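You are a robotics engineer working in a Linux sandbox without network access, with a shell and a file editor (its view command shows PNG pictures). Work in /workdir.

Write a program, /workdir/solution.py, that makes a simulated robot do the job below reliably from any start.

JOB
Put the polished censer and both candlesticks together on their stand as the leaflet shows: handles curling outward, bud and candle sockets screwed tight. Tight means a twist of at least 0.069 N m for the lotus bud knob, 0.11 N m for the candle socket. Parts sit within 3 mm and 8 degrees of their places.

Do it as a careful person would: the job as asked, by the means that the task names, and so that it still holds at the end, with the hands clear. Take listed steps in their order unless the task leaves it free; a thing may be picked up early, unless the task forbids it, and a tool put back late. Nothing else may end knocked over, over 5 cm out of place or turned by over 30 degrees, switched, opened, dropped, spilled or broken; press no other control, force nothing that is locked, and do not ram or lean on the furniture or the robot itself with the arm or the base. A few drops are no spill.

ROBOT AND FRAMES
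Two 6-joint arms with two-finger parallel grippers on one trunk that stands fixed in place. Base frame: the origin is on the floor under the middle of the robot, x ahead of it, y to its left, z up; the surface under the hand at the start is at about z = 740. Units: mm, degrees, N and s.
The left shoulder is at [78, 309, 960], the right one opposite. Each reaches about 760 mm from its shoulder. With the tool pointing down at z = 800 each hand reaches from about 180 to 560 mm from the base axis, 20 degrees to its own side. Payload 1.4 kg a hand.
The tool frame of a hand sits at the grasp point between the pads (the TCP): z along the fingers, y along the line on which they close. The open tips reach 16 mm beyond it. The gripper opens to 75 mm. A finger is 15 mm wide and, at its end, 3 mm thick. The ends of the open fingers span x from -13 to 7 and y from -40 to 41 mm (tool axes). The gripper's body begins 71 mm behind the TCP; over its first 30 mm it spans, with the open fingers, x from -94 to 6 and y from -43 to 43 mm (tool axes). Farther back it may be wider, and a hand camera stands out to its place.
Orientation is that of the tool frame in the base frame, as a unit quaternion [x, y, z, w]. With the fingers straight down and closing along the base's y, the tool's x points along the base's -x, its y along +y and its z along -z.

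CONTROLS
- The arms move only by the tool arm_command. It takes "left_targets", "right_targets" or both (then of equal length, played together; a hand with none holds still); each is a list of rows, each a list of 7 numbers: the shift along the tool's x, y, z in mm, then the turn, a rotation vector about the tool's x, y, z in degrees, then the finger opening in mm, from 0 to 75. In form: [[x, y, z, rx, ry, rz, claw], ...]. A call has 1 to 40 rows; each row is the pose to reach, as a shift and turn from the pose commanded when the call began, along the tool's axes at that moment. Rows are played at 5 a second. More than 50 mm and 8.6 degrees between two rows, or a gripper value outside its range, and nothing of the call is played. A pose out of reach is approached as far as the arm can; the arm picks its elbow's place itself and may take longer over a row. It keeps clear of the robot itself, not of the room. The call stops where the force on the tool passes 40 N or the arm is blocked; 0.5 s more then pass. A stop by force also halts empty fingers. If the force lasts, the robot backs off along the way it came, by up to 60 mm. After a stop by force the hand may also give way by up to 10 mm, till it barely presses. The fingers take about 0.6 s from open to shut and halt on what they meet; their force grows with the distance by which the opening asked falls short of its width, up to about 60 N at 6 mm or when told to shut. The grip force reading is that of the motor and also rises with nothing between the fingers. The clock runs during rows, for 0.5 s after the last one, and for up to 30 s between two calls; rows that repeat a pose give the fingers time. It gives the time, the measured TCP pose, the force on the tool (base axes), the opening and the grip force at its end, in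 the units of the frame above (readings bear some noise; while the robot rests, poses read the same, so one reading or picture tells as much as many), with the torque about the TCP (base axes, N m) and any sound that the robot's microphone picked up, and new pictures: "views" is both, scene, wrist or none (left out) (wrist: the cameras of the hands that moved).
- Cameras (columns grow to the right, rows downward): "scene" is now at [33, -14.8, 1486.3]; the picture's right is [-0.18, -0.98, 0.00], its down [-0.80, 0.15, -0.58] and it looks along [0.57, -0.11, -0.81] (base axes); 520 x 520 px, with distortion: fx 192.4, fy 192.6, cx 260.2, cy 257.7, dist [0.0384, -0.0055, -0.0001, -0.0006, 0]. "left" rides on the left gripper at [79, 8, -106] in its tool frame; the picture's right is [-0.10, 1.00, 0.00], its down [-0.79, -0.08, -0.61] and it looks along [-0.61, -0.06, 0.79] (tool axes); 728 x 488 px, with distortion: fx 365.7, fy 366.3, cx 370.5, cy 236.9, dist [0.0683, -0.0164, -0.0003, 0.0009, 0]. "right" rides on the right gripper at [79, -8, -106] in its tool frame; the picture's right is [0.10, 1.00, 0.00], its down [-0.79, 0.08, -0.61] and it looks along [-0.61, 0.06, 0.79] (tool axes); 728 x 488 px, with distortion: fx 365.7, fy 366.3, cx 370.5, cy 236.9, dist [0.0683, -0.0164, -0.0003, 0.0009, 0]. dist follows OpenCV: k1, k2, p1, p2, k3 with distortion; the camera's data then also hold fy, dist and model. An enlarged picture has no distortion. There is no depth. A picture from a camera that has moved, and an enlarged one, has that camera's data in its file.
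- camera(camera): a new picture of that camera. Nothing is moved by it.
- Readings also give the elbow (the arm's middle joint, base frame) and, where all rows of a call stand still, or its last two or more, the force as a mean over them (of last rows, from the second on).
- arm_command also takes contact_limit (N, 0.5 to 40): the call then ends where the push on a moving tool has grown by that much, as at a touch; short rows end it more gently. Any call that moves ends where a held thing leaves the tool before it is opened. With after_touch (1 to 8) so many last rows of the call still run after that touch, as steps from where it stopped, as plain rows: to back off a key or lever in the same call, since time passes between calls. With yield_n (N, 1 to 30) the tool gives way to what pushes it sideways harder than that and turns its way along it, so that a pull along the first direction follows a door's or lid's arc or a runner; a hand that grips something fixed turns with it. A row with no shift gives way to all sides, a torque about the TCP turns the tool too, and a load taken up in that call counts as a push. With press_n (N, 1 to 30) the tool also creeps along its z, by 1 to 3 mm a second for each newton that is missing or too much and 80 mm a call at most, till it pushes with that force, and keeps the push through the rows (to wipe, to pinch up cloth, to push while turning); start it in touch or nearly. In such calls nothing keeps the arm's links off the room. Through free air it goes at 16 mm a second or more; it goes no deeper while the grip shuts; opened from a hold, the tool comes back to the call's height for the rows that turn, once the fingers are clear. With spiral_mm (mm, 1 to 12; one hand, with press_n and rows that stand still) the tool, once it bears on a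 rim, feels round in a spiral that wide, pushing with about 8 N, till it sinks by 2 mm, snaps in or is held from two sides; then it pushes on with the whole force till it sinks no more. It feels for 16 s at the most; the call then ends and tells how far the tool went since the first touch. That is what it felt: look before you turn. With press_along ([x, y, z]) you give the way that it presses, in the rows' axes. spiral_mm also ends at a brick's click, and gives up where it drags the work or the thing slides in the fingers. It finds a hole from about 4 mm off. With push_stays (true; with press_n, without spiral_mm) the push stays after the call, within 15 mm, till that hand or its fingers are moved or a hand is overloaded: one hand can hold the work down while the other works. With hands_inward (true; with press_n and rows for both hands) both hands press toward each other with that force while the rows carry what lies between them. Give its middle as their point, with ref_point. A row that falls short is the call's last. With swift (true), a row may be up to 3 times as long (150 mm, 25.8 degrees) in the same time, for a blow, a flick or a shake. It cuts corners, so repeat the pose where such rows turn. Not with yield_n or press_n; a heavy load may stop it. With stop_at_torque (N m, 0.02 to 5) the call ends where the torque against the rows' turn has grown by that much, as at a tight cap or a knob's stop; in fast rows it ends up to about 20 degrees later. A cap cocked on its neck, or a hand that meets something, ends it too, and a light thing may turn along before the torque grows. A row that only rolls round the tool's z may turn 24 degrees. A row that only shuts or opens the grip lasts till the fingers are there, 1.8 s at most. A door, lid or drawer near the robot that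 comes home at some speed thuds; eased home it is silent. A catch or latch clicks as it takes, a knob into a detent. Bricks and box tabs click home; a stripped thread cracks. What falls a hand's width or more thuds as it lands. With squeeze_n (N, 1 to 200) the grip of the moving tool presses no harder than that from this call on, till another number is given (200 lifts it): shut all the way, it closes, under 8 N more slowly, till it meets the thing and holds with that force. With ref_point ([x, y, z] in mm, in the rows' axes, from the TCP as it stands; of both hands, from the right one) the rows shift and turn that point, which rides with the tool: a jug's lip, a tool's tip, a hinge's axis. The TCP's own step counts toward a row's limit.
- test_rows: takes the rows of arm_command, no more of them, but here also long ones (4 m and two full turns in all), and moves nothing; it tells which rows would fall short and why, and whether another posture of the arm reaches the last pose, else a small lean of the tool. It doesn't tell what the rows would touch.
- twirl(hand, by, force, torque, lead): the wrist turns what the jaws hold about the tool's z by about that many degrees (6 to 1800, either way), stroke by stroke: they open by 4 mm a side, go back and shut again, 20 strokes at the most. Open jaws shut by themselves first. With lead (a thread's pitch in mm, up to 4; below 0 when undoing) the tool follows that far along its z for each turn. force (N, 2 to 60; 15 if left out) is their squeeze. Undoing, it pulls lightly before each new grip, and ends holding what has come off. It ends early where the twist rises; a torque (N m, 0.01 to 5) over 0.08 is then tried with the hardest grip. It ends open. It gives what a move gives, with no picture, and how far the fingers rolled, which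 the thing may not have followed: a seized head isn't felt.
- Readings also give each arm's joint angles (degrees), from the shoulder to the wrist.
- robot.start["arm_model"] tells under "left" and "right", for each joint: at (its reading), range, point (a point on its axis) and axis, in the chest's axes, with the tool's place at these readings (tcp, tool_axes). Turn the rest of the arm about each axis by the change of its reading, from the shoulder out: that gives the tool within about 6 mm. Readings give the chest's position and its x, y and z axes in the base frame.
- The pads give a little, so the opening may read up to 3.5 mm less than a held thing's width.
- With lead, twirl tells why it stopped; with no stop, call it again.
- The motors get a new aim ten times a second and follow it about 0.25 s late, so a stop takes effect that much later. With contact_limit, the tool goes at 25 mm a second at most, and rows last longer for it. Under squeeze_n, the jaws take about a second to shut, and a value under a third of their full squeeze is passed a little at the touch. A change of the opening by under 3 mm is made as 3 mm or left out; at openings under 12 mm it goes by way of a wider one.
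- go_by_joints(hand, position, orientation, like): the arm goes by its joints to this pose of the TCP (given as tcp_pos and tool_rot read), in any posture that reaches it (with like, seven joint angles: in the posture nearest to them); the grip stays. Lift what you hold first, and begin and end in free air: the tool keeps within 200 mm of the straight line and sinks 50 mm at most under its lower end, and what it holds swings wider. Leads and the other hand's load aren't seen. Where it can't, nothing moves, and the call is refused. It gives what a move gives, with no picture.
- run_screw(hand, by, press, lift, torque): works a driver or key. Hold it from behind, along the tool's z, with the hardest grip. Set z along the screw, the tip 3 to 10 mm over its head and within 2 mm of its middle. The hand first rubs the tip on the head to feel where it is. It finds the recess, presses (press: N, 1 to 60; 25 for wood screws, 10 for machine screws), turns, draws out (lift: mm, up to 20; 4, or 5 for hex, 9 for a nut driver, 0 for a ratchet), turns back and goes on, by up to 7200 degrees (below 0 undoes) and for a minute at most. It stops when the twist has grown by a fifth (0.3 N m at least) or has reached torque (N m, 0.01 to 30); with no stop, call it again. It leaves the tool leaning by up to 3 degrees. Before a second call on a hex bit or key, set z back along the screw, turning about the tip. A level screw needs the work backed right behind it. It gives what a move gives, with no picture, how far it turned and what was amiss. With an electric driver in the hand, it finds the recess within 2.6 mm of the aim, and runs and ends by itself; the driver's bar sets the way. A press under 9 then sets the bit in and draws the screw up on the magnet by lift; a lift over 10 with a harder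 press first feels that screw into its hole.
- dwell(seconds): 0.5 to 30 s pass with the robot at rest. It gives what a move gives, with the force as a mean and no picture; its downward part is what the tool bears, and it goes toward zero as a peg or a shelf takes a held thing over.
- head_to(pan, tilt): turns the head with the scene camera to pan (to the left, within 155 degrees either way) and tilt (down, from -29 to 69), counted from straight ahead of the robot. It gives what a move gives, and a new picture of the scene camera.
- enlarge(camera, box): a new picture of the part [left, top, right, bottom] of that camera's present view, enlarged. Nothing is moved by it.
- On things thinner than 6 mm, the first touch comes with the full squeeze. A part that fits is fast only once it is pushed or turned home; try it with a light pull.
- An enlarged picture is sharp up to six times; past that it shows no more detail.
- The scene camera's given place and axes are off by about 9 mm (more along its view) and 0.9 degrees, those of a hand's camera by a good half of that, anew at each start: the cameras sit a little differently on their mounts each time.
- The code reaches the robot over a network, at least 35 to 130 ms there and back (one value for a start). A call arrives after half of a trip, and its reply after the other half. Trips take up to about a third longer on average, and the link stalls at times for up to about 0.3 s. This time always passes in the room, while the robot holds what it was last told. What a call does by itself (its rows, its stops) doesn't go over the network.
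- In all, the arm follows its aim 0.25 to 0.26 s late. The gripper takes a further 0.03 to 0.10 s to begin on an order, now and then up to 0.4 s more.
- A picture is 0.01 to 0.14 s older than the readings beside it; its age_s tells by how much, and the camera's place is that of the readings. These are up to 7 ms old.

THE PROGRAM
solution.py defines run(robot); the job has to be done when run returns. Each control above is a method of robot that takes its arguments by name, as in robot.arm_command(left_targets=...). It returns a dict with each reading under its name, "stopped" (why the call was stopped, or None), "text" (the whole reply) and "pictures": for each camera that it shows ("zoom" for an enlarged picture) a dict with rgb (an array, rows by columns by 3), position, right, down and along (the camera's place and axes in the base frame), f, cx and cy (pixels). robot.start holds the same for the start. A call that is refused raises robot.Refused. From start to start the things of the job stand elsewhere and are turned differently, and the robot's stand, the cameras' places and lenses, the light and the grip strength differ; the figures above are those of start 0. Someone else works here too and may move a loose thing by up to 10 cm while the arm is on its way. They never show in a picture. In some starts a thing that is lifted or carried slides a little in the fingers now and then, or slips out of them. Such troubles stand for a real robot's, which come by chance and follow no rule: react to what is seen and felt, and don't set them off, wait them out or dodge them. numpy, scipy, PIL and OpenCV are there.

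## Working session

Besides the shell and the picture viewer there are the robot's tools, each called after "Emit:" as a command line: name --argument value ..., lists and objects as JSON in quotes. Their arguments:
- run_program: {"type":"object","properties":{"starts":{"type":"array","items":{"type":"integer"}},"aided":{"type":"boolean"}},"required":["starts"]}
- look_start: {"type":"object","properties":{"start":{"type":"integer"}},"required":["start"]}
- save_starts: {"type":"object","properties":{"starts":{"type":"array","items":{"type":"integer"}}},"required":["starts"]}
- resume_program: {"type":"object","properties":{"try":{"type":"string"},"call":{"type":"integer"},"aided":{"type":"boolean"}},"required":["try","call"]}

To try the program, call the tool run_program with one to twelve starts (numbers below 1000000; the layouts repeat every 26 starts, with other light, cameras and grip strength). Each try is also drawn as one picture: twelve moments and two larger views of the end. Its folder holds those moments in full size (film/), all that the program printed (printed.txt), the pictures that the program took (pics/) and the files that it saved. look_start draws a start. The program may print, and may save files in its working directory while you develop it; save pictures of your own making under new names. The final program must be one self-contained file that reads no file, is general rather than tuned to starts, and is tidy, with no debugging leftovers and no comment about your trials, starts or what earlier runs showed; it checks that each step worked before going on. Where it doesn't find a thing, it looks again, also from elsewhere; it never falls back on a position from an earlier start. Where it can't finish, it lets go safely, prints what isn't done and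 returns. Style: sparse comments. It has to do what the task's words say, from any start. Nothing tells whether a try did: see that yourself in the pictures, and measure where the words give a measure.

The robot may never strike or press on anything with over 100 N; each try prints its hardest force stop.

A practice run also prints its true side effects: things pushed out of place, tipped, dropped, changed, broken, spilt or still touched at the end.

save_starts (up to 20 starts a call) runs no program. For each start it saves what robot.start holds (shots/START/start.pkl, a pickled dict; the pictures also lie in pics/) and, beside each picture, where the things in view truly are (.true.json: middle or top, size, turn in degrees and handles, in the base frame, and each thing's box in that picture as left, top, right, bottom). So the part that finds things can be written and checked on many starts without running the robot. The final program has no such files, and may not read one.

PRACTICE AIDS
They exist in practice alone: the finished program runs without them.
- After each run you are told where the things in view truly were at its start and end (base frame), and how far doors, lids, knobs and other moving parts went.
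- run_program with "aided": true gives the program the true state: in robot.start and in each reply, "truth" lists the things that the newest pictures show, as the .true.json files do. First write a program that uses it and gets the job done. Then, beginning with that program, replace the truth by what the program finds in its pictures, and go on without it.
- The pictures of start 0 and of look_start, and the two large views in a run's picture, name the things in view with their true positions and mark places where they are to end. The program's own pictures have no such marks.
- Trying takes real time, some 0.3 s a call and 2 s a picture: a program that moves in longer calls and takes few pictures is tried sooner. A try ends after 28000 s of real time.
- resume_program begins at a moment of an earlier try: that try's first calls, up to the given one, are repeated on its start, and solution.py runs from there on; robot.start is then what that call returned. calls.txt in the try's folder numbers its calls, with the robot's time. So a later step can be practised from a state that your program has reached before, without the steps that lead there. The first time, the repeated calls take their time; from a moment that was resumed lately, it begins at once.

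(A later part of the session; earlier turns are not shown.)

```bash
cd /workdir; cat src/c_vision.py
```

```text
# ---------------------------------------------------------------- pictures

def camera_pose(pic):
    return pose(pic['position'], Rotation.from_matrix(np.c_[pic['right'], pic['down'], pic['along']]))


def stitch(pics):
    """One picture out of enlargements that share their viewpoint."""
    f = min(p['f'] for p in pics)
    ends = np.array([(np.array([(0, 0), p['rgb'].shape[1::-1]]) - (p['cx'], p['cy'])) / p['f'] for p in pics])
    lo, hi = ends[:, 0].min(0), ends[:, 1].max(0)
    size, centre = tuple(int(v) for v in (hi - lo) * f), -lo * f
    total = 0
    for p in pics:
        k = f / p['f']
        ramps = [np.minimum(np.arange(n) + 1, n - np.arange(n)).clip(0, 30) for n in p['rgb'].shape[:2]]
        weight = np.minimum.outer(*ramps)[..., None] ** 2
        place = np.array([[k, 0, centre[0] - k * p['cx']], [0, k, centre[1] - k * p['cy']]])
        total = total + cv2.warpAffine(np.dstack([p['rgb'] * weight, weight]).astype(np.float32), place, size)
    rgb = (total[..., :3] / np.maximum(total[..., 3:], 1e-3)).round().astype(np.uint8)
    return dict(pics[0], rgb=rgb, f=f, cx=centre[0], cy=centre[1])


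class View:
    """A picture without distortion and the pose T of its camera."""

    def __init__(self, pic, T=None):
        self.rgb, self.f, self.c = pic['rgb'], pic['f'], np.array([pic['cx'], pic['cy']])
        if 'dist' in pic:
            K, plain = (np.array([[self.f, 0, self.c[0]], [0, fy, self.c[1]], [0, 0, 1]]) for fy in (pic['fy'], self.f))
            self.rgb = cv2.undistort(self.rgb, K, np.array(pic['dist']), None, plain)
        self.T = camera_pose(pic) if T is None else T
        self.size = np.array(self.rgb.shape[1::-1])
        self.valid = cv2.erode(self.rgb.any(2).astype(np.uint8), np.ones((9, 9)), borderValue=0) > 0
        self._levels, self._masks = {}, None

    def level(self, blur):
        if blur not in self._levels:
            self._levels[blur] = np.log(cv2.GaussianBlur(self.rgb.astype(np.float32), (0, 0), blur) + 25)
        return self._levels[blur]

    def mask(self, colour):
        if self._masks is None:
            L = np.log(cv2.GaussianBlur(self.rgb.astype(np.float32), (0, 0), 1) + 6)
            red, warm = L[..., 0] - L[..., 1], L[..., 1] - L[..., 2]
            blue = (red + warm < -.12) & (warm < 0)
            if blue.mean() > .05:
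                red = red - np.clip(np.median(red[blue]) + .15, -.08, .08)
                warm = warm - np.clip(np.median(warm[blue]) + .13, -.08, .08)
            brass = (warm > .28 + .8 * np.maximum(red, 0)) & (red > -.15)
            masks = dict(table=(red + warm < -.13) & (warm < 0), brass=brass, wood=(red > .17) & (warm < .1 + .9 * red))
            masks['paper'] = ~masks['table'] & ~masks['wood'] & (L[..., 1] > 4.3)
            self._masks = {k: cv2.morphologyEx(m.astype(np.uint8), cv2.MORPH_CLOSE, np.ones((3, 3)))
                           for k, m in masks.items()}
        return self._masks[colour]

    def local(self, X):
        return (X - self.T[:3, 3]) @ self.T[:3, :3]

    def project(self, X):
        X = self.local(X)
        return self.f * X[..., :2] / np.maximum(X[..., 2:], 1) + self.c

    def on_level(self, u, height):
        ray = self.T[:3, :3] @ np.r_[(u - self.c) / self.f, 1]
        return self.T[:3, 3] + ray * (height - self.T[2, 3]) / min(ray[2], -1e-3)

    def paint(self, image, body, origin=0, scale=1, value=1):
        for L in body.shape.solids:
            X = apply(body.T, L)
            if self.local(X)[..., 2].min() > 10:
                u = np.round(((self.project(X) - origin + .5) / scale - .5) * 16).astype(np.int32)
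                for j in range(len(L) - 1):
                    cv2.fillConvexPoly(image, cv2.convexHull(u[j:j + 2].reshape(-1, 2)), value, shift=4)
        return image


def read_at(image, u):
    u = u.astype(np.float32).reshape(len(u), -1, 2)
    return cv2.remap(image, u[..., 0], u[..., 1], cv2.INTER_LINEAR, borderMode=cv2.BORDER_REPLICATE)


# ---------------------------------------------------------------- fitting shapes to pictures

Outline = namedtuple('Outline', 'X u normal rim spacing')


def outline(view, body, blockers, most=400, border=0):
    """Points on the body's visible edges, with their pixels and outward normals in the picture."""
    shape, eye = body.shape, view.T[:3, 3]
    toward = (eye - body.T[:3, 3]) @ body.T[:3, :3] - shape.points
    a, b = (np.einsum('ij,ij->i', face, toward) > 0 for face in (shape.face_a, shape.face_b))
    k = np.flatnonzero((a != b) | (a & shape.sharp))
    X = apply(body.T, shape.points[k])
    u = view.project(X)
    keep = (view.local(X)[:, 2] > 20) & (u > -border).all(1) & (u < view.size - 1 + border).all(1)
    if not border:
        keep[keep] = view.valid[tuple(u[keep].astype(int).T[::-1])]
    stride = 1 + keep.sum() // (2 * most)
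    k, X = k[keep][::stride], X[keep][::stride]
    sight = unit(body.centre - eye)
    for other in blockers:
        off = other.centre - eye
        if len(k) and norm(np.cross(off, sight)) < other.shape.radius + shape.radius * 1.3:
            keep = ~other.shape.hides(other.T, X, eye)
            k, X = k[keep], X[keep]
    u, R = view.project(X), .1 * body.T[:3, :3].T
    along = view.project(X + shape.tangent[k] @ R) - u
    normal = unit(along[:, ::-1] * [1, -1])
    outward = view.project(X + (shape.face_a + shape.face_b)[k] @ R) - u
    normal *= np.where((outward * normal).sum(1) < 0, -1, 1)[:, None]
    keep = norm(along, axis=1) * view.local(X)[:, 2] / view.f > .025
    spacing = norm(along, axis=1) * 10 * shape.length[k] * stride
    return Outline(X[keep], u[keep], normal[keep], ((a != b) & shape.tinted)[k][keep], spacing[keep])


def edges(view, line, reach):
    """Offsets along each normal, and how much each looks like an edge."""
    step = max(1, round(reach / 16))
    d = np.arange(-np.ceil(reach / step) - 2, np.ceil(reach / step) + 3) * step
    aside = line.normal[:, ::-1] * [-1.5 * step, 1.5 * step]
    rays = [read_at(view.level(.8 * step), (line.u + s * aside)[:, None] + line.normal[:, None] * d[:, None])
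            for s in (-1, 0, 1)]
    mean = sum(rays) / 3
    slope = norm(mean[:, 2:] - mean[:, :-2], axis=2)
    a, b, c = slope[:, :-2], slope[:, 1:-1], slope[:, 2:]
    peak = (b > a) & (b >= c) & (b > .025)
    clean = np.maximum(b - .7 * norm(rays[2] - rays[0], axis=2)[:, 2:-2], 0) ** 2
    offset = d[2:-2] + peak * step * .5 * (a - c) / np.minimum(a - 2 * b + c, -1e-9)
    return offset, peak * clean / (clean + .06 ** 2)


def pixel_rates(view, line, about):
    X = view.local(line.X)
    g = np.c_[line.normal, -(line.normal * X[:, :2]).sum(1) / X[:, 2]] * view.f / X[:, 2:] @ view.T[:3, :3].T
    return np.c_[g, np.radians(np.cross(line.X - about, g))]


def fit(view, bodies, others=(), camera=None, reach=(12, 6, 3)):
    """Moves the free bodies, and the camera if it has a covariance, so that the outlines meet the edges."""
    free = [b for b in bodies if b.cov is not None]
    prior = block_diag(*[inv(c) for c in [np.eye(6) * 1e-9 if camera is None else camera] + [b.cov for b in free]])
    total, H = np.zeros(len(prior)), prior
    for px in reach:
        data = {}
        for body in bodies:
            body.score = body.seen = 0
            line = outline(view, body, [*bodies, *others])
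            if len(line.u) >= 8:
                J = np.zeros((len(line.u), len(prior)))
                J[:, :6] = -pixel_rates(view, line, view.T[:3, 3])
                for i, mover in enumerate(free, 1):
                    if mover in body.chain():
                        J[:, 6 * i:6 * i + 6] = pixel_rates(view, line, mover.T[:3, 3])
                data[body] = (*edges(view, line, px), J, np.minimum(line.spacing / 60, .1), line)
        if not data:
            break
        offset, strength, J, share = (np.concatenate([row[i] for row in data.values()]) for i in range(4))
        d = np.zeros(len(prior))
        for s in np.geomspace(px / 2, max(px / 6, .6), 8):
            miss = offset - (J @ d)[:, None]
            p = strength * np.exp(-.5 * (miss / s) ** 2)
            p *= share[:, None] / (p.sum(1, keepdims=True) + .15) / s ** 2
            H = (J.T * p.sum(1)) @ J + prior
            d = d + np.linalg.solve(H, J.T @ (p * miss).sum(1) - prior @ (total + d))
        total += d
        for body, (offset, strength, J, share, line) in data.items():
            hit = (strength * np.exp(-.5 * (offset - (J @ d)[:, None]) ** 2)).max(1)
            body.score, body.seen = np.average(hit, weights=line.spacing), line.spacing.sum()
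            if body.shape.colour and line.rim.any():
                sides = read_at(view.mask(body.shape.colour), line.u[:, None] + line.normal[:, None] * [[-4], [4]])
                body.fill, body.contrast = sides[line.rim, 0].mean(), (sides[line.rim] @ [1., -1.]).mean()
        view.T = nudge(view.T, d[:6])
        pivots = {b: b.T[:3, 3] for b in free}
        for body in bodies:
            for mover in body.chain():
                if mover in pivots:
                    body.T = nudge(body.T, d[6:].reshape(-1, 6)[free.index(mover)], pivots[mover])
    return inv(H)


def search(view, bodies, others, cov, about, rng):
    """The common nudge of the bodies, within its covariance, that lays them best over their colours."""
    lines = {b: outline(view, b, [b, *others], 60, view.f * .2) for b in bodies}
    mean, scatter, info = np.zeros(6), 1.5 * cov, inv(cov)
    for n, blur in ((2500, 6), (800, 5), (500, 3), (400, 2), (400, 2)):
        blur *= view.f / 365
        d = rng.multivariate_normal(mean, scatter, n)
        R = Rotation.from_rotvec(d[:, 3:], degrees=True).as_matrix()
        soft = {c: cv2.GaussianBlur((view.mask(c) * view.valid).astype(np.float32), (0, 0), blur)
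                for c in {b.shape.colour for b in bodies}}
        score = -np.einsum('ni,ij,nj->n', d, info, d)
        for body, line in lines.items():
            if line.rim.any():
                u = view.project((line.X[line.rim] - about) @ R.transpose(0, 2, 1) + (about + d[:, :3])[:, None])
                step = line.normal[line.rim] * blur
                gain = read_at(soft[body.shape.colour], u - step) - read_at(soft[body.shape.colour], u + step)
                gain *= ((u > blur * 3) & (u < view.size - blur * 3)).all(2)
                score += gain @ line.spacing[line.rim] * 365 / view.f
        elite = d[np.argsort(-score)[:12]]
        mean, scatter = elite[0], (elite - elite[0]).T @ (elite - elite[0]) / 24 + scatter * .08
    return mean


# ---------------------------------------------------------------- finding things

def level_cov(lateral, turning):
    return spread([lateral, lateral, .2, .2, .2, turning])


def ways_to_rest(kind):
    upright = [0] if kind in ROUND else np.arange(0, 360 if kind == 'leaflet' else 180, 10)
    ways = [] if kind == 'handle' else [rz(upright)]
    ways += [rz([0] if kind in ROUND and tilt(T) > 170 else np.arange(0, 360, 20)) @ T for T in FALLEN.get(kind, ())]
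    return ways


def judge(view, thing, others, blob):
    """Fits a guessed thing and rates it by its edges and by how well it covers its blob."""
    px = view.f / view.local(thing.centre)[2]
    thing.cov = level_cov(8, 12)
    fit(view, [thing], others, reach=np.array([.25, .1, 0, 0]) * px * min(thing.shape.radius, 60) + 3)
    stamp = view.paint(np.zeros_like(blob), thing) * view.valid
    shared, own, whole = (cv2.countNonZero(m) for m in (stamp & blob, stamp, blob))
    thing.rating = .5 * thing.score + shared / max(own, 1) * (shared / whole) ** .7
    return thing


def guesses(view, kind, spot, votes, floor):
    """The placings of a kind of thing near a pixel that gather the most votes."""
    shape = SHAPES[kind]
    spot = view.on_level(spot, floor + min(shape.mid[2], 25))
    px = view.f / view.local(spot)[2]
    scale = max(1, round(px * shape.radius / 22))
    half = int(px * shape.radius / scale * 1.15) + 2
    corner = np.round(view.project(spot)) - 2 * half * scale
    place = np.array([[1, 0, -corner[0]], [0, 1, -corner[1]]])
    window = cv2.resize(cv2.warpAffine(votes, place, (4 * half * scale,) * 2), (4 * half,) * 2,
                        interpolation=cv2.INTER_AREA)
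    for way in ways_to_rest(kind):
        found = []
        for R in way:
            thing = Thing(kind, resting(kind, R @ shift(*-shape.mid), floor))
            thing.T = shift(*(view.on_level(view.project(spot), thing.centre[2]) - thing.centre)) @ thing.T
            stamp = view.paint(np.zeros((2 * half,) * 2, np.float32), thing, corner + half * scale, scale)
            _, gain, _, at = cv2.minMaxLoc(cv2.matchTemplate(window, stamp, cv2.TM_CCORR))
            u = view.project(thing.centre) + (np.array(at) - half) * scale
            thing.T = shift(*(view.on_level(u, thing.centre[2]) - thing.centre)) @ thing.T
            found.append((gain * scale ** 2, thing))
        yield from sorted(found, key=lambda pair: -pair[0])[:4]


def find(view, known, others=()):
    """Things that the picture shows and that are missing from the known ones."""
    blue = cv2.morphologyEx(view.mask('table'), cv2.MORPH_OPEN, np.ones((15, 15)))
    if not blue.any():
        return []
    top = cv2.fillConvexPoly(np.zeros_like(blue), cv2.convexHull(cv2.findNonZero(blue)), 1)
    have = list(known)
    for colour in 'paper', 'wood':
        have += lying_about(view, have, others, colour, top, TABLE)
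    for least in .62, .62:
        have += seated(view, have, others, least)
        have += lying_about(view, have, others, 'brass', top, TABLE)
    have += seated(view, have, others, .42)
    for wood in [t for t in have if t.shape.colour == 'wood']:
        top = cv2.dilate(view.paint(np.zeros_like(blue), wood), np.ones((41, 41)))
        have += [t for t in lying_about(view, have, others, 'brass', top, TABLE + wood.shape.hi[2])
                 if (abs(apply(inv(wood.T), t.centre)) < wood.shape.hi)[:2].all()]
    return have[len(known):]


def lying_about(view, known, others, colour, region, floor):
    """Missing things of one colour that rest on a level surface within a region of the picture."""
    slots = [k for k in (NEEDED - Counter(t.kind for t in known)).elements() if SHAPES[k].colour == colour]
    if not slots:
        return []
    taken = np.zeros_like(region)
    for body in [*others] + [t for t in known if t.shape.colour in (colour, 'paper')]:
        view.paint(taken, body)
    free = region * view.valid * (1 - cv2.dilate(taken, np.ones((7, 7))))
    mask = view.mask(colour) * free
    against = (free * (1. - mask) * np.where(view.mask('table'), 1, .2)).astype(np.float32)
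    mask = cv2.morphologyEx(cv2.morphologyEx(mask, cv2.MORPH_OPEN, np.ones((4, 4))), cv2.MORPH_CLOSE, np.ones((7, 7)))
    n, labels, stats, spots = cv2.connectedComponentsWithStats(mask)
    rows, found = [], []
    for i in range(1, n):
        area, px = stats[i, 4], view.f / view.local(view.on_level(spots[i], floor))[2]
        if area > {'brass': 150, 'wood': 2000, 'paper': 8000}[colour] * px ** 2:
            blob = (labels == i).astype(np.uint8)
            options = [pair for k in set(slots) for pair in guesses(view, k, spots[i], blob - against, floor)]
            least = max(.6 * max(gain for gain, _ in options), .2 * area)
            rated = [judge(view, t, [*known, *others], blob) for gain, t in options if gain > least]
            rows.append({t.kind: t for t in sorted(rated, key=lambda t: t.rating)})
    worth = np.array([[max(row[k].rating - .75, 0) ** 2 if k in row else 0 for k in slots] for row in rows])
    for i, j in zip(*linear_sum_assignment(worth, maximize=True)) if rows else ():
        if worth[i, j] and not any(overlap(rows[i][slots[j]], t) for t in known + found if t.kind != 'leaflet'):
            found.append(rows[i][slots[j]])
    return found


def overlap(a, b):
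    if norm(a.centre - b.centre) > a.shape.radius + b.shape.radius:
        return False
    inside = [apply(inv(q.T) @ p.T, p.shape.rough) for p, q in ((a, b), (b, a))]
    return any(((X > q.shape.lo + 1) & (X < q.shape.hi - 1)).all(1).mean() > .25 for X, q in zip(inside, (b, a)))


def seated(view, known, others, least):
    """Missing parts that the picture shows on their seats, or in the block."""
    have = list(known)
    for kind in STEPS:
        for _ in range(NEEDED[kind] - sum(t.kind == kind for t in have)):
            options = []
            for seat in handle_stations(have) if kind == 'handle' else open_seats(have, kind):
                for height in ((0, 4) if kind in SCREWED else (0,)) if not occupant(have, seat) else ():
                    thing = Thing(kind, seat.pose @ shift(z=height))
                    thing.cov = level_cov(1, 2)
                    fit(view, [thing], [*have, *others], reach=(4, 3))
                    thing.rating, thing.base = (thing.score + .5 * thing.contrast) * (thing.seen > 60), seat.base
                    thing.home = kind not in SCREWED and any(np.allclose(seat.T, T) for T in STEPS[kind][1])
                    options.append(thing)
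            best = max(options, key=lambda t: t.rating, default=None)
            if best and best.rating > (least if kind in SCREWED else max(least, .55)):
                have.append(best)
    return have[len(known):]
```

```bash
cd /workdir; cat src/d_arm.py
```

```text
# ---------------------------------------------------------------- arms

# Joints: azimuth, shoulder, elbow, wrist pitch, wrist yaw, roll.
LO, HI = np.array([-148, -88, 2, -88, -88, -118]), np.array([148, 118, 175, 88, 88, 118])
STIFFNESS = np.radians([80, 80, 80, 10, 10, 10])
# Friction as degrees of lag: without load, and for each N m that the joint bears.
FRICTION, LOAD_FRICTION = np.array([.34, .28, .2, .53, .62, .62]), np.array([0, .154, .137, .38, .73, .7])
MASS = dict(stand=.5, plinth=.2, bowl=.26, lid=.08, bud=.02, handle=.02, foot=.155, stem=.06, dish=.05, socket=.03)
UPPER, FORE, KINK, WRIST = 264, 252.25, 13.76, 74
TCP, PAD = shift(44, 0, 166.3), np.array([-2.5, 0, 9])
ROOT = {hand: shift(60, 300 * side, 960) for hand, side in SIDE.items()}
WANDER = np.array([.7, .7, .7, .2, .2, .2])


def fk(hand, q):
    q = np.moveaxis(q, -1, 0)
    arm = ROOT[hand] @ rz(q[0]) @ shift(20) @ ry(q[1]) @ shift(z=UPPER) @ ry(q[2] - KINK) @ shift(z=FORE)
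    return arm @ ry(q[3] + KINK) @ shift(z=WRIST) @ rx(q[4]) @ rz(q[5]) @ TCP


def ik(hand, T):
    """Joint angles for tool poses; NaN where they are out of reach."""
    T = inv(ROOT[hand]) @ T @ inv(TCP)
    x, y, z = np.moveaxis(T[..., :3, 3], -1, 0)
    azimuth = np.arctan2(y, x)
    M = rz(-np.degrees(azimuth)) @ T
    pitch = np.arctan2(M[..., 0, 2], M[..., 2, 2]) % (2 * np.pi)
    r, z = np.hypot(x, y) - 20 - WRIST * np.sin(pitch), z - WRIST * np.cos(pitch)
    c = (r * r + z * z - UPPER ** 2 - FORE ** 2) / (2 * UPPER * FORE)
    bend = np.arccos(np.where(abs(c) < 1, c, np.nan))
    shoulder = np.arctan2(r, z) - np.arctan2(FORE * np.sin(bend), UPPER + FORE * c)
    elbow = bend + np.radians(KINK)
    return np.degrees(np.stack([azimuth, shoulder, elbow, pitch - shoulder - elbow,
                                -np.arcsin(M[..., 1, 2].clip(-1, 1)), np.arctan2(M[..., 1, 0], M[..., 1, 1])], -1))


def margin(q):
    return np.nan_to_num(np.minimum(q - LO, HI - q).min(-1), nan=-99)


def rates(function, x):
    """Derivatives of a pose, as nudges."""
    return between(function(x), np.array([function(x + d) for d in np.eye(len(x)) * .01])).T * 100


class Arm:
    """One arm with its friction, its sag and what the pictures have shown about its errors."""

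    def __init__(self, robot, hand):
        self.robot, self.hand, self.side = robot, hand, SIDE[hand]
        self.read(robot.start)
        self.aim, self.opening = self.q, 75
        self.held = self.grip = self.gripped = None
        axes = np.array([[-.0995 * self.side, .995, 0], [-.79, -.079 * self.side, -.608], [-.605, -.0605 * self.side, .794]])
        self.mount = pose([79, 8 * self.side, -106], Rotation.from_matrix(axes.T))
        # Offsets of the joints, of the arm's root and, for the present posture only, of the tool.
        self.errors, self.learnt_at = np.zeros(18), self.q
        self.cov = np.diag(np.r_[1.5, 1, 1, 4, 3, 3, 20, 14, 7, .6, .8, .8, WANDER] ** 2)

    def read(self, reply):
        a, s = reply[f'{self.hand}_joint angles'], -self.side
        q = np.array([s * a[0], a[1], a[3], a[4], s * (a[5] - 90), s * a[6]])
        J = rates(lambda x: fk(self.hand, x), q)[:3]
        miss = reply[f'{self.hand}_tcp_pos'] - fk(self.hand, q)[:3, 3]
        self.q = q + J.T @ np.linalg.solve(J @ J.T + 2 * np.eye(3), miss)
        self.gap, self.reply = reply[f'{self.hand}_finger_gap'], reply

    def true(self, q, errors=None):
        e = self.errors if errors is None else errors
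        root = nudge(np.eye(4), e[6:12], ROOT[self.hand][:3, 3])
        return root @ fk(self.hand, q + e[:6]) @ nudge(np.eye(4), e[12:])

    def solve(self, T):
        e = self.errors
        root = nudge(np.eye(4), e[6:12], ROOT[self.hand][:3, 3])
        return ik(self.hand, inv(root) @ T @ inv(nudge(np.eye(4), e[12:]))) - e[:6]

    @property
    def tool(self):
        return self.true(self.q)

    def bodies(self):
        T = self.tool
        return [Body(PALM_SHAPE, T)] + [Body(S, T @ shift(y=s * self.gap / 2)) for s, S in FINGER_SHAPES.items()]

    def camera(self):
        """The expected pose of the hand's camera, and its covariance."""
        kept = np.r_[np.ones(12), np.full(6, np.exp(-norm(self.q - self.learnt_at) / 25))]
        self.cov = self.cov * np.outer(kept, kept) + np.diag((1 - (kept * .98) ** 2) * np.r_[np.zeros(12), WANDER] ** 2)
        self.errors, self.learnt_at = self.errors * kept, self.q
        self.H = rates(lambda e: self.true(self.q, e) @ self.mount, self.errors)
        return self.tool @ self.mount, self.H @ self.cov @ self.H.T

    def learn(self, T, cov):
        """Takes over the camera's pose and covariance from a fit."""
        expected = self.H @ self.cov @ self.H.T
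        gain = self.cov @ self.H.T @ inv(expected)
        for _ in range(3):
            self.errors = self.errors + gain @ between(self.tool @ self.mount, T)
        self.cov = self.cov - gain @ (expected - cov) @ gain.T

    def fit_mount(self, picture):
        """Finds the camera's place on the hand from the outline of the open fingers."""
        view, found = View(picture), []
        fingers = [Body(Shape([finger_loft(s, self.gap)[1:]], None, step=.8, cell=1, crease=180), np.eye(4))
                   for s in (1, -1)]
        root = Body(Shape([slab([(55, 100, -110), (55, 100, -40)], -42)], None, step=20, cell=1), np.eye(4))
        for x, y in product((-7, 0, 7), repeat=2):
            view.T = self.mount @ shift(x, y)
            fit(view, fingers, [root], spread([4.5] * 3 + [.3] * 3), np.array([18, 10, 6, 4, 2.5, 2]) * view.f / 365)
            found.append((min(f.score for f in fingers), view.T))
        score, T = max(found, key=lambda pair: pair[0])
        if score > .5:
            self.mount = T
        return score > .5

    def drag(self, q):
        """By how much a command has to allow for weight, and for friction."""
        near = np.asarray(q)[..., None, :] + np.vstack([np.zeros(6), np.eye(6) * .1])
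        T, upper, fore = fk(self.hand, near), np.radians(near[..., 1]), np.radians(near[..., 1] + near[..., 2] - KINK)
        own = T[..., 2, :] @ (-44, 0, -110, 1) + 391 * np.cos(upper) + 128 * np.cos(fore)
        load = own * 0
        if self.held:
            load = MASS[self.held.kind] * T[..., 2, :] @ self.grip @ (0, 0, min(self.held.shape.mid[2], 28), 1)
        own, load = ((e[..., 1:] - e[..., :1]) * .00981 / np.radians(.1) for e in (own, load))
        return (.035 * own + load) / STIFFNESS, FRICTION + LOAD_FRICTION * abs(own + load)

    def sync(self):
        """Makes the present pose the commanded one."""
        q, s = (self.q + self.drag(self.q)[0]).clip(LO + 1, HI - 1), -self.side
        T = fk(self.hand, q)
        with suppress(self.robot.Refused):
            self.read(self.robot.go_by_joints(
                hand=self.hand, position=T[:3, 3].tolist(), orientation=Rotation.from_matrix(T[:3, :3]).as_quat().tolist(),
                like=[float(v) for v in (s * q[0], q[1], 0, q[2], q[3], 90 + s * q[4], s * q[5])]))
            self.aim = q

    def play(self, aims, swift=False):
        """Commands these joint angles, one row each."""
        aims = np.array([self.aim, *aims]).clip(LO + .5, HI - .5)
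        if np.isnan(aims).any():
            raise Trouble(f'the {self.hand} arm cannot reach that far')
        step = between(fk(self.hand, aims[:-1]), fk(self.hand, aims[1:])) / (3 if swift else 1)
        n = np.ceil(np.maximum(norm(step[:, :3], axis=1) / 44, norm(step[:, 3:], axis=1) / 8.2) + 1e-9).astype(int)
        aims = np.concatenate([np.linspace(a, b, k + 1)[1:] for a, b, k in zip(aims, aims[1:], n)])
        for i in range(0, len(aims), 40):
            D = inv(fk(self.hand, self.aim)) @ fk(self.hand, aims[i:i + 40])
            rows = np.c_[between(np.eye(4), D), np.full(len(D), self.opening)]
            self.read(self.robot.arm_command(**{f'{self.hand}_targets': rows.tolist()}, swift=swift))
            self.aim = aims[i:i + 40][-1]
            if why := self.reply['stopped']:
                self.aim = self.q
                raise Trouble(f'the {self.hand} arm {why}')

    def follow(self, path, push=0, swift=False):
        """Goes through joint angles, leading each joint by its friction; push is a downward force on the pads."""
        lead, aims = np.zeros(6), []
        steps, pushes = np.diff([self.q, *path], axis=0), np.broadcast_to(push, len(path))
        for q, step, force, sag, friction in zip(path, steps, pushes, *self.drag(path)):
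            lead = (lead + 6 * step).clip(-friction, friction)
            aims.append(q + lead + sag + (force * self.pushing(q) if force else 0))
        self.play(aims, swift)
        if abs(self.q - path[-1]).max() > 8:
            raise Trouble(f'the {self.hand} arm did not get to its goal')

    def pushing(self, q):
        """How far the commands have to lie beyond the joints for each newton of downward push."""
        return -np.degrees(rates(lambda x: self.true(x) @ shift(*PAD), q)[2]) / 1000 / STIFFNESS

    def rest(self, rows):
        self.play([self.q + self.drag(self.q)[0]] * rows)

    def solve_by(self, joints, T, offset):
        """Joint angles that bring a frame on the tool to T, its place before all, by these joints alone."""
        q, weight = self.q.copy(), np.array([10, 10, 10, 1, 1, 1])
        for _ in range(3):
            J = rates(lambda x: self.true(x) @ offset, q)[:, joints] * weight[:, None]
            q[joints] += np.linalg.lstsq(J, between(self.true(q) @ offset, T) * weight, rcond=None)[0]
        return q

    def line_up(self, T, offset, tolerance, twist=2):
        """Sets the arm so that the shoulder alone will take a frame on the tool to T.

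        Shoulder and elbow make no fine steps; the other joints do, by short pulses past their friction.
        """
        boost, way = np.zeros(6), np.zeros(6)
        for attempt in range(14):
            q = self.solve_by([0, 1, 3, 4, 5], T, offset)
            coarse = (abs(q - self.q) > [.25, 9, 9, 9, 9, twist]) & (attempt < 5)
            if not coarse.any():
                q = self.solve_by([1, 3, 4], T, offset)
            miss = (q - self.q) * [1, 0, 0, 1, 1, 1]
            wide = abs(miss) * norm(rates(lambda x: self.true(x) @ offset, q)[:3], axis=0)
            if not coarse.any() and norm(wide) < tolerance * max(1, attempt / 7):
                return True
            moving = coarse | ((wide > .6 * tolerance) & [False, False, False, True, True, False])
            boost = np.where(np.sign(miss) == way, boost, -.12)
            before, way, (sag, friction) = self.q, np.sign(miss), self.drag(self.q)
            pulse = moving * (miss + way * (friction + boost))
            self.play([before + sag + pulse] * 2 + [before + sag + moving * miss])
            boost += moving * (.1 + .4 * abs(miss)).clip(0, .25) * ((self.q - before) * way < .4 * abs(miss))
        return False

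    def lower(self, T, offset, pushes=2):
        """Lowers a frame on the tool to the height of T by the shoulder; returns how far it stays above."""
        down = np.eye(6)[1]
        rate = -rates(lambda x: self.true(x) @ offset, self.q)[2, 1]

        def above():
            return (self.tool @ offset - T)[2, 3]

        self.follow(self.q + np.outer([.4, .7, .9, 1, 1], down) * above() / rate)
        for _ in range(pushes):
            if above() > 1:
                self.play([self.aim + down * min(above() / rate, .35)] * 2)
        return above()

    def fingers(self, opening, rows=4):
        self.opening = float(np.clip(opening, 0, 75))
        self.rest(rows)
```

```bash
cd /workdir; cat src/e_world.py
```

```text
# ---------------------------------------------------------------- the work place

def finger_hull():
    z = np.r_[16, 14:-51:-4.]
    back = np.interp(z, [-50, -38, -13, 14, 16], [-95, -59, -29, -9.1, -4.6])
    front, outer = (np.interp(z, FINGER[:, 0], FINGER[:, i]) for i in (2, 4))
    grow = .06 * (16 - z)
    sides = np.full_like(z, 3.5), np.maximum(outer + 2 + grow, 4)
    return np.concatenate([np.c_[x, y, z] for x in (back - grow, (back + front) / 2, front + grow) for y in sides])


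def box_hull(*spans):
    X = np.stack(np.meshgrid(*[np.linspace(a, b, int((b - a) / 22) + 2) for a, b in spans]), -1).reshape(-1, 3)
    return X[((X == X.min(0)) | (X == X.max(0))).any(1)]


FINGER_HULL = finger_hull()
HAND_HULL = np.r_[box_hull((-97, 8), (-50, 50), (-101, -71)), box_hull((-84, -4), (-40, 40), (-210, -120)),
                  box_hull((62, 95), (-22, 22), (-122, -92)), box_hull((10, 50), (-15, 15), (-130, -110))]


def clear_of_robot(hand, q, room):
    """Whether the hand keeps off the robot's pedestal, mast and shoulders."""
    x, y, z = np.moveaxis(apply(fk(hand, q), np.r_[HAND_HULL[::3], [(0, 40, 16), (0, -40, 16)]]), -1, 0)
    shoulder = norm([x - 60, abs(y) - 300, np.maximum(z - 1000, 0)], axis=0)
    return (((x > 178 + room) | (z > 885 + room)) & (x > 30) & (shoulder > 105 + room)).all(-1)


class Relief:
    """The height of whatever stands on the table."""
    CELL, CORNER, SIZE = 2, np.array([-200, -1000]), np.array([700, 1000])

    def __init__(self, things):
        height = np.full(self.SIZE, TABLE, np.float32)
        for thing in things:
            X = apply(thing.T, thing.shape.skin)
            if thing.kind == 'leaflet':
                X = np.concatenate([X + d for d in product((-10, -6, 6, 10), (-10, -6, 6, 10), [10])])
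            np.maximum.at(height, self.cells(X), X[:, 2])
        self.fine = cv2.dilate(height, np.ones((3, 3)))
        self.bare = cv2.erode(self.fine, np.ones((3, 3)))
        self.coarse = cv2.dilate(height, cv2.getStructuringElement(cv2.MORPH_ELLIPSE, (15, 15)))

    def cells(self, X):
        at = ((X[..., :2] - self.CORNER) / self.CELL).astype(np.int32).clip(0, self.SIZE - 1)
        return at[..., 0], at[..., 1]

    def above(self, X, height):
        return (X[..., 2] - height[self.cells(X)]).min(-1)

    def under_fingers(self, tools, gap, slack=False):
        X = FINGER_HULL + np.multiply.outer(gap, [[0, .5, 0]])
        return self.above(apply(tools, np.concatenate([X, X * [1, -1, 1]], -2)), self.bare if slack else self.fine)

    def under_hand(self, tools):
        return self.above(apply(tools, HAND_HULL), self.coarse)


def parked(arm):
    return np.array([62. * arm.side, 0, 105, 70, 0, 0])


class Bench:
    """The things on the table, and the two arms that look at them and move among them."""

    def __init__(self, robot):
        self.robot, self.things, self.rng = robot, [], np.random.default_rng(0)
        self.arms = [Arm(robot, hand) for hand in SIDE]
        self.scene_error, self.top = None, None
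        self.setbacks, self.lost_at = 0, np.array([450, 0, TABLE])

    def all(self, kind):
        return [t for t in self.things if t.kind == kind]

    def relief(self, without=()):
        return Relief([t for t in self.things if t not in without and all(t is not a.held for a in self.arms)])

    def on_top(self, X, border):
        return all(cv2.pointPolygonTest(self.top, (float(x), float(y)), True) > border for x, y in X[:, :2])

    def carry(self, thing, T):
        """Puts a thing at T, together with all that rests on it."""
        change = T @ inv(thing.T)
        for other in self.things:
            if thing in other.chain():
                other.T = change @ other.T

    def missing(self, *kinds):
        return [kind for kind in kinds if len(self.all(kind)) < NEEDED[kind]]

    def forget(self, thing):
        self.lost_at = thing.centre
        self.things = [t for t in self.things if thing not in t.chain()]

    # ------------------------------------------------------------ moving

    def travel(self, arm, goal):
        """Goes to these joint angles over everything on the table."""
        self.park(*[other for other in self.arms if other is not arm])
        self.swing(arm, goal)

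    def swing(self, arm, goal):
        relief = self.relief()
        X = FINGER_HULL + [0, arm.gap / 2, 0]
        X = np.r_[X, X * [1, -1, 1], HAND_HULL]
        if arm.held:
            X = np.r_[X, apply(arm.grip, arm.held.shape.rough)]
        near = norm(between(arm.tool, arm.true(goal)) * [1, 1, 0, 2, 2, 2]) < 25
        for level in range(760, 1200, 15):
            via = []
            for q in arm.q, goal:
                rise = max(0, level - apply(arm.true(q), X)[:, 2].min())
                high = arm.solve(shift(z=rise) @ arm.true(q))
                if margin(high) < 0 or high[2] < min(q[2], 30) - .1:
                    high = (q + np.array([0, -1, 0, 1, 0, 0]) * rise / 7).clip(LO + 2, HI - 2)
                via.append(high)
            if near or relief.above(apply(arm.true(np.linspace(*via, 60)), X), relief.coarse).min() > 22:
                break
        corners = np.array([arm.q, *via, goal])
        steps = between(arm.true(corners[:-1]), arm.true(corners[1:]))
        effort = np.max([norm(steps[:, :3], axis=1) / 32, norm(steps[:, 3:], axis=1) / 6.5,
                         abs(np.diff(corners, axis=0)).max(1) / 6.5], 0) * [1.6, 1, 1.6] + 1e-3
        at = np.r_[0, np.cumsum(effort)]
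        n = int(at[-1]) + 4
        pace = np.cumsum(np.minimum(np.minimum(np.arange(n) + 1, n - np.arange(n)), 4) ** 1.5)
        arm.follow(np.array([np.interp(pace / pace[-1] * at[-1], at, joint) for joint in corners.T]).T)
        arm.sync()

    def slide(self, arm, T, step=8):
        """Moves the tool along a straight line, slowing down at its end."""
        start = arm.tool
        d = between(start, T)
        n = int(max(norm(d[:3]), 2 * norm(d[3:])) / step * 1.5) + 2
        path = arm.solve(np.array([nudge(start, d * u) for u in 1 - np.linspace(1, 0, n + 1)[1:] ** 1.6]))
        if margin(path).min() < 0:
            raise Trouble(f'the {arm.hand} arm cannot reach that far')
        arm.follow(path)

    def withdraw(self, arm, rise):
        if margin(arm.solve(shift(z=np.linspace(0, rise, 6)) @ arm.tool)).min() > .5:
            self.slide(arm, shift(z=rise) @ arm.tool, 12)
        else:
            up = np.array([0, -1, 0, 1, 0, 0]) * rise / 7
            arm.follow(np.linspace(arm.q, (arm.q + up).clip(LO + 1, HI - 1), int(rise / 10) + 3)[1:])

    def park(self, *arms):
        for arm in arms:
            if norm(arm.q - parked(arm)) > 10:
                self.swing(arm, parked(arm))

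    # ------------------------------------------------------------ looking

    def scene_view(self):
        whole = View(self.robot.head_to(pan=0, tilt=55)['pictures']['scene'])
        u = whole.project(np.array([(x, y, TABLE) for x in (170, 930) for y in (-620, 620)]))
        lo, hi = np.maximum(u.min(0), 0), np.minimum(u.max(0), whole.size)
        cuts = [np.linspace(a, b, int((b - a) / whole.f / .5) + 2) for a, b in zip(lo, hi)]
        boxes_ = [[max(x0 - 3, 0), max(y0 - 3, 0), x1 + 3, y1 + 3] for (x0, x1), (y0, y1) in
                  product(*[zip(c, c[1:]) for c in cuts])]
        return View(stitch([self.robot.enlarge(camera='scene', box=[min(int(v), 520) for v in box])['pictures']['zoom']
                            for box in boxes_]))

    def survey(self):
        """Checks the known things with the scene camera and looks for the missing ones."""
        self.park(*self.arms)
        view = self.scene_view()
        given = view.T
        if self.scene_error is None:
            self.things = find(view, [])
            cov, scatter = spread([6, 6, 9, .9, .9, .9]), 15
        else:
            view.T, cov, scatter = given @ self.scene_error, spread([2, 2, 2, .2, .2, .2]), 2
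        known = [t for t in self.things if t.kind != 'leaflet']
        for thing in known:
            thing.cov = None if thing.base else level_cov(scatter, 3)
        fit(view, known, self.all('leaflet'), cov, (8, 4, 3, 3))
        self.scene_error = inv(given) @ view.T
        for thing in known:
            if thing.home and thing.base:
                self.inspect(view, thing)
            elif thing.seen > 30 and not present(thing):
                self.follow_up(view, thing)
        self.things += find(view, self.things)
        blue = cv2.morphologyEx(view.mask('table'), cv2.MORPH_OPEN, np.ones((25, 25)))
        corners = [view.on_level(u, TABLE)[:2] for u in cv2.convexHull(cv2.findNonZero(blue))[:, 0]]
        self.top = np.array(corners, np.float32)
        return view

    def inspect(self, view, thing):
        """Checks that the uppermost part of a stack is still there, and fully down."""
        free = Body(thing.shape, thing.T, spread([.4, .4, 3, 2, 2, 2]))
        fit(view, [free], [t for t in self.things if t is not thing], reach=(10, 6, 3, 2))
        note('inspect', thing.kind, round(thing.seen), thing.score, thing.contrast, free.score, between(thing.T, free.T).round(1))
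        if thing.seen > 100 and not any(t.base is thing for t in self.things):
            if not present(free, .25):
                self.forget(thing)
            elif (free.T - thing.T)[2, 3] > 2.8 and free.score > thing.score + .1:
                thing.T, thing.home = free.T, False

    def follow_up(self, view, thing):
        """Forgets a thing that has gone, unless it is found nearby with its load."""
        group = [t for t in self.things if thing in t.chain()]
        others = [t for t in self.things if t not in group]
        if len(group) > 1:
            d = search(view, group, others, level_cov(45, 12), thing.centre, self.rng)
            self.carry(thing, nudge(thing.T, d, thing.centre))
            thing.cov = level_cov(5, 3)
            fit(view, group, others, reach=(10, 5, 3))
        if not present(thing):
            self.forget(thing)

    def look(self, arm, sought=None):
        """Takes a picture and fits the camera and the things to it; the sought thing may be farther off."""
        T, cov = arm.camera()
        view = View(self.robot.camera(camera=arm.hand)['pictures'][arm.hand], T)
        hand = arm.bodies()
        if arm.held:
            arm.held.T = arm.tool @ arm.grip
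            hand.append(arm.held)
        things = [t for t in self.things if t is not arm.held and t.kind != 'leaflet']
        for thing in things:
            thing.score = thing.seen = thing.contrast = 0
        things = [t for t in things if len(outline(view, t, [], 20, view.f * .1).u)]
        view.trusted = False
        if not things:
            return view
        ahead = np.array([T[:3, 3] + 200 * T[:3, 2]])
        J = pixel_rates(view, Outline(ahead[[0, 0]], None, np.eye(2), None, None), T[:3, 3])
        if np.sqrt(np.diag(J @ cov @ J.T).max()) > view.f / 70:
            view.T = nudge(T, -search(view, things, hand, cov, T[:3, 3], self.rng))
        before = {t: t.T for t in things}
        for thing in things:
            thing.cov = level_cov(*PLAY.get(thing.kind, (.25, 1)) if thing.base else (1.3, 1.2))
        for body in hand:
            body.T = view.T @ inv(T) @ body.T
        if sought in things and not sought.base:
            sought.cov = level_cov(2.5, 8 if sought.kind in FALLEN else 2)
            others = [t for t in things + hand if t is not sought]
            d = search(view, [sought], others, sought.cov, sought.centre, self.rng)
            sought.T = nudge(sought.T, d, sought.centre)
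        cov = fit(view, things, hand + self.all('leaflet'), cov, np.array([14, 8, 4, 2.5, 2]) * (view.f / 365) ** .8)
        view.trusted = sum(t.seen * (t.score + .25 * t.contrast - .47) for t in things) > 20
        for thing in things:
            if not (view.trusted and (thing.base or present(thing))):
                thing.T = before[thing]
        if view.trusted:
            arm.learn(view.T, cov[:6, :6])
        view.T = arm.tool @ arm.mount
        return view

    def look_at_held(self, arm, view):
        """Fits the held thing to the picture; it may have slid in the fingers."""
        thing, tool = arm.held, arm.tool
        others = [t for t in self.things if t is not thing] + arm.bodies()
        reach = np.array([14, 8, 4, 2, 1]) * (view.f / view.local(thing.centre)[2] / 2.6) ** .5 + 1
        pivot = np.eye(6)
        pivot[:3, 3:] = np.radians(np.cross(apply(tool, arm.grip[:3, 3]) - apply(tool, PAD), np.eye(3)))

        def fitted(slip, sigma):
            body = Body(thing.shape, tool @ slipped(*slip) @ arm.gripped, pivot @ spread(sigma, tool) @ pivot.T)
            fit(view, [body], others, reach=reach)
            body.worth = body.seen * (body.score - .3)
            return body

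        best = fitted((0, 0, 0), (.9, .4, .9, 1, 1.5, 1))
        slid = max((fitted(slip, (2.5, .4, 2.5, 1.5, 6, 1.5)) for slip in SLIPS[:1 if best.score > .5 else None]),
                   key=lambda body: body.worth)
        note('fits', best.worth, best.score, between(arm.gripped, inv(tool) @ best.T).round(1), slid.worth, slid.score, between(arm.gripped, inv(tool) @ slid.T).round(1))
        if slid.worth > 1.25 * best.worth + 12:
            best, arm.gripped = slid, inv(tool) @ slid.T
        thing.T, arm.grip = best.T, inv(tool) @ best.T
        return best.score > .3 or best.seen < 60

    def calibrate(self, arm):
        """Looks at the table from several postures till the arm's errors are known."""
        centre = np.median([t.centre for t in self.things], 0) - ROOT[arm.hand][:3, 3]
        toward, mounted, good = np.degrees(np.arctan2(centre[1], centre[0])), False, 0
        relief = self.relief()
        for swing, reach, height, heading, lean in ((0, 240, 940, 0, 0), (12, 330, 910, -35, 8), (-8, 330, 900, 40, 8),
                                                    (5, 400, 890, 0, 22), (25, 260, 920, -20, 0),
                                                    (-20, 260, 930, 20, -5), (0, 200, 980, 0, -8)):
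            T = shift(*ROOT[arm.hand][:2, 3]) @ rz(toward + swing * arm.side) @ shift(reach, 0, height)
            T = T @ rz(heading * arm.side) @ ry(180 - lean)
            if margin(arm.solve(T)) > 2 and min(relief.under_fingers(T, 75), relief.under_hand(T)) > 40:
                self.travel(arm, arm.solve(T))
                if not mounted:
                    mounted = arm.fit_mount(self.robot.enlarge(camera=arm.hand, box=[170, 130, 560, 390])['pictures']['zoom'])
                good += mounted and self.look(arm).trusted
                if good == 4:
                    break
        if good < 2:
            raise Trouble(f'the {arm.hand} arm could not be calibrated')

    def hunt(self, kind):
        """Looks over the table with the hands' cameras till no thing of this kind is missing."""
        spots = sorted(product((300, 470, 640), range(-400, 401, 200)), key=lambda spot: norm(spot - self.lost_at[:2]))
        for i, (x, y) in enumerate([self.lost_at[:2]] * 4 + spots):
            arm = self.arms[i % 2 if i < 4 else int(y < 0)]
            toward, relief = np.degrees(np.arctan2(y - 300 * arm.side, x - 60)), self.relief()
            for lean, far in product((-25, -10, 5, 20)[::1 if i < 2 else -1], (290, 350)):
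                camera = rz(toward + self.rng.uniform(-40, 40)) @ ry(180 - lean) @ arm.mount
                T = shift(x, y, TABLE) @ shift(*-camera[:3, 3]) @ camera @ shift(0, .25 * far, -far) @ inv(arm.mount)
                if (margin(arm.solve(T)) > 4 and clear_of_robot(arm.hand, arm.solve(T), 15)
                        and min(relief.under_fingers(T, 75), relief.under_hand(T)) > 40):
                    arm.opening = 75
                    self.travel(arm, arm.solve(T))
                    self.things += find(self.look(arm), self.things, arm.bodies())
                    break
            if not self.missing(kind):
                return
        raise Trouble(f'a {kind} cannot be found')


SLIPS = list(product((0, -5, 5), (0, 6), (0, -12, 12)))
PLAY = {'plinth': (.3, .6), 'bowl': (.5, 1.2), 'lid': (.4, 1), 'foot': (.45, 1), 'handle': (.6, 3)}


def slipped(x, z, pitch):
    """A change of a thing's place between the pads."""
    return shift(*PAD + (x, 0, z)) @ ry(pitch) @ shift(*-PAD)


def present(thing, bar=.55):
    return thing.score + .5 * thing.contrast > bar
```

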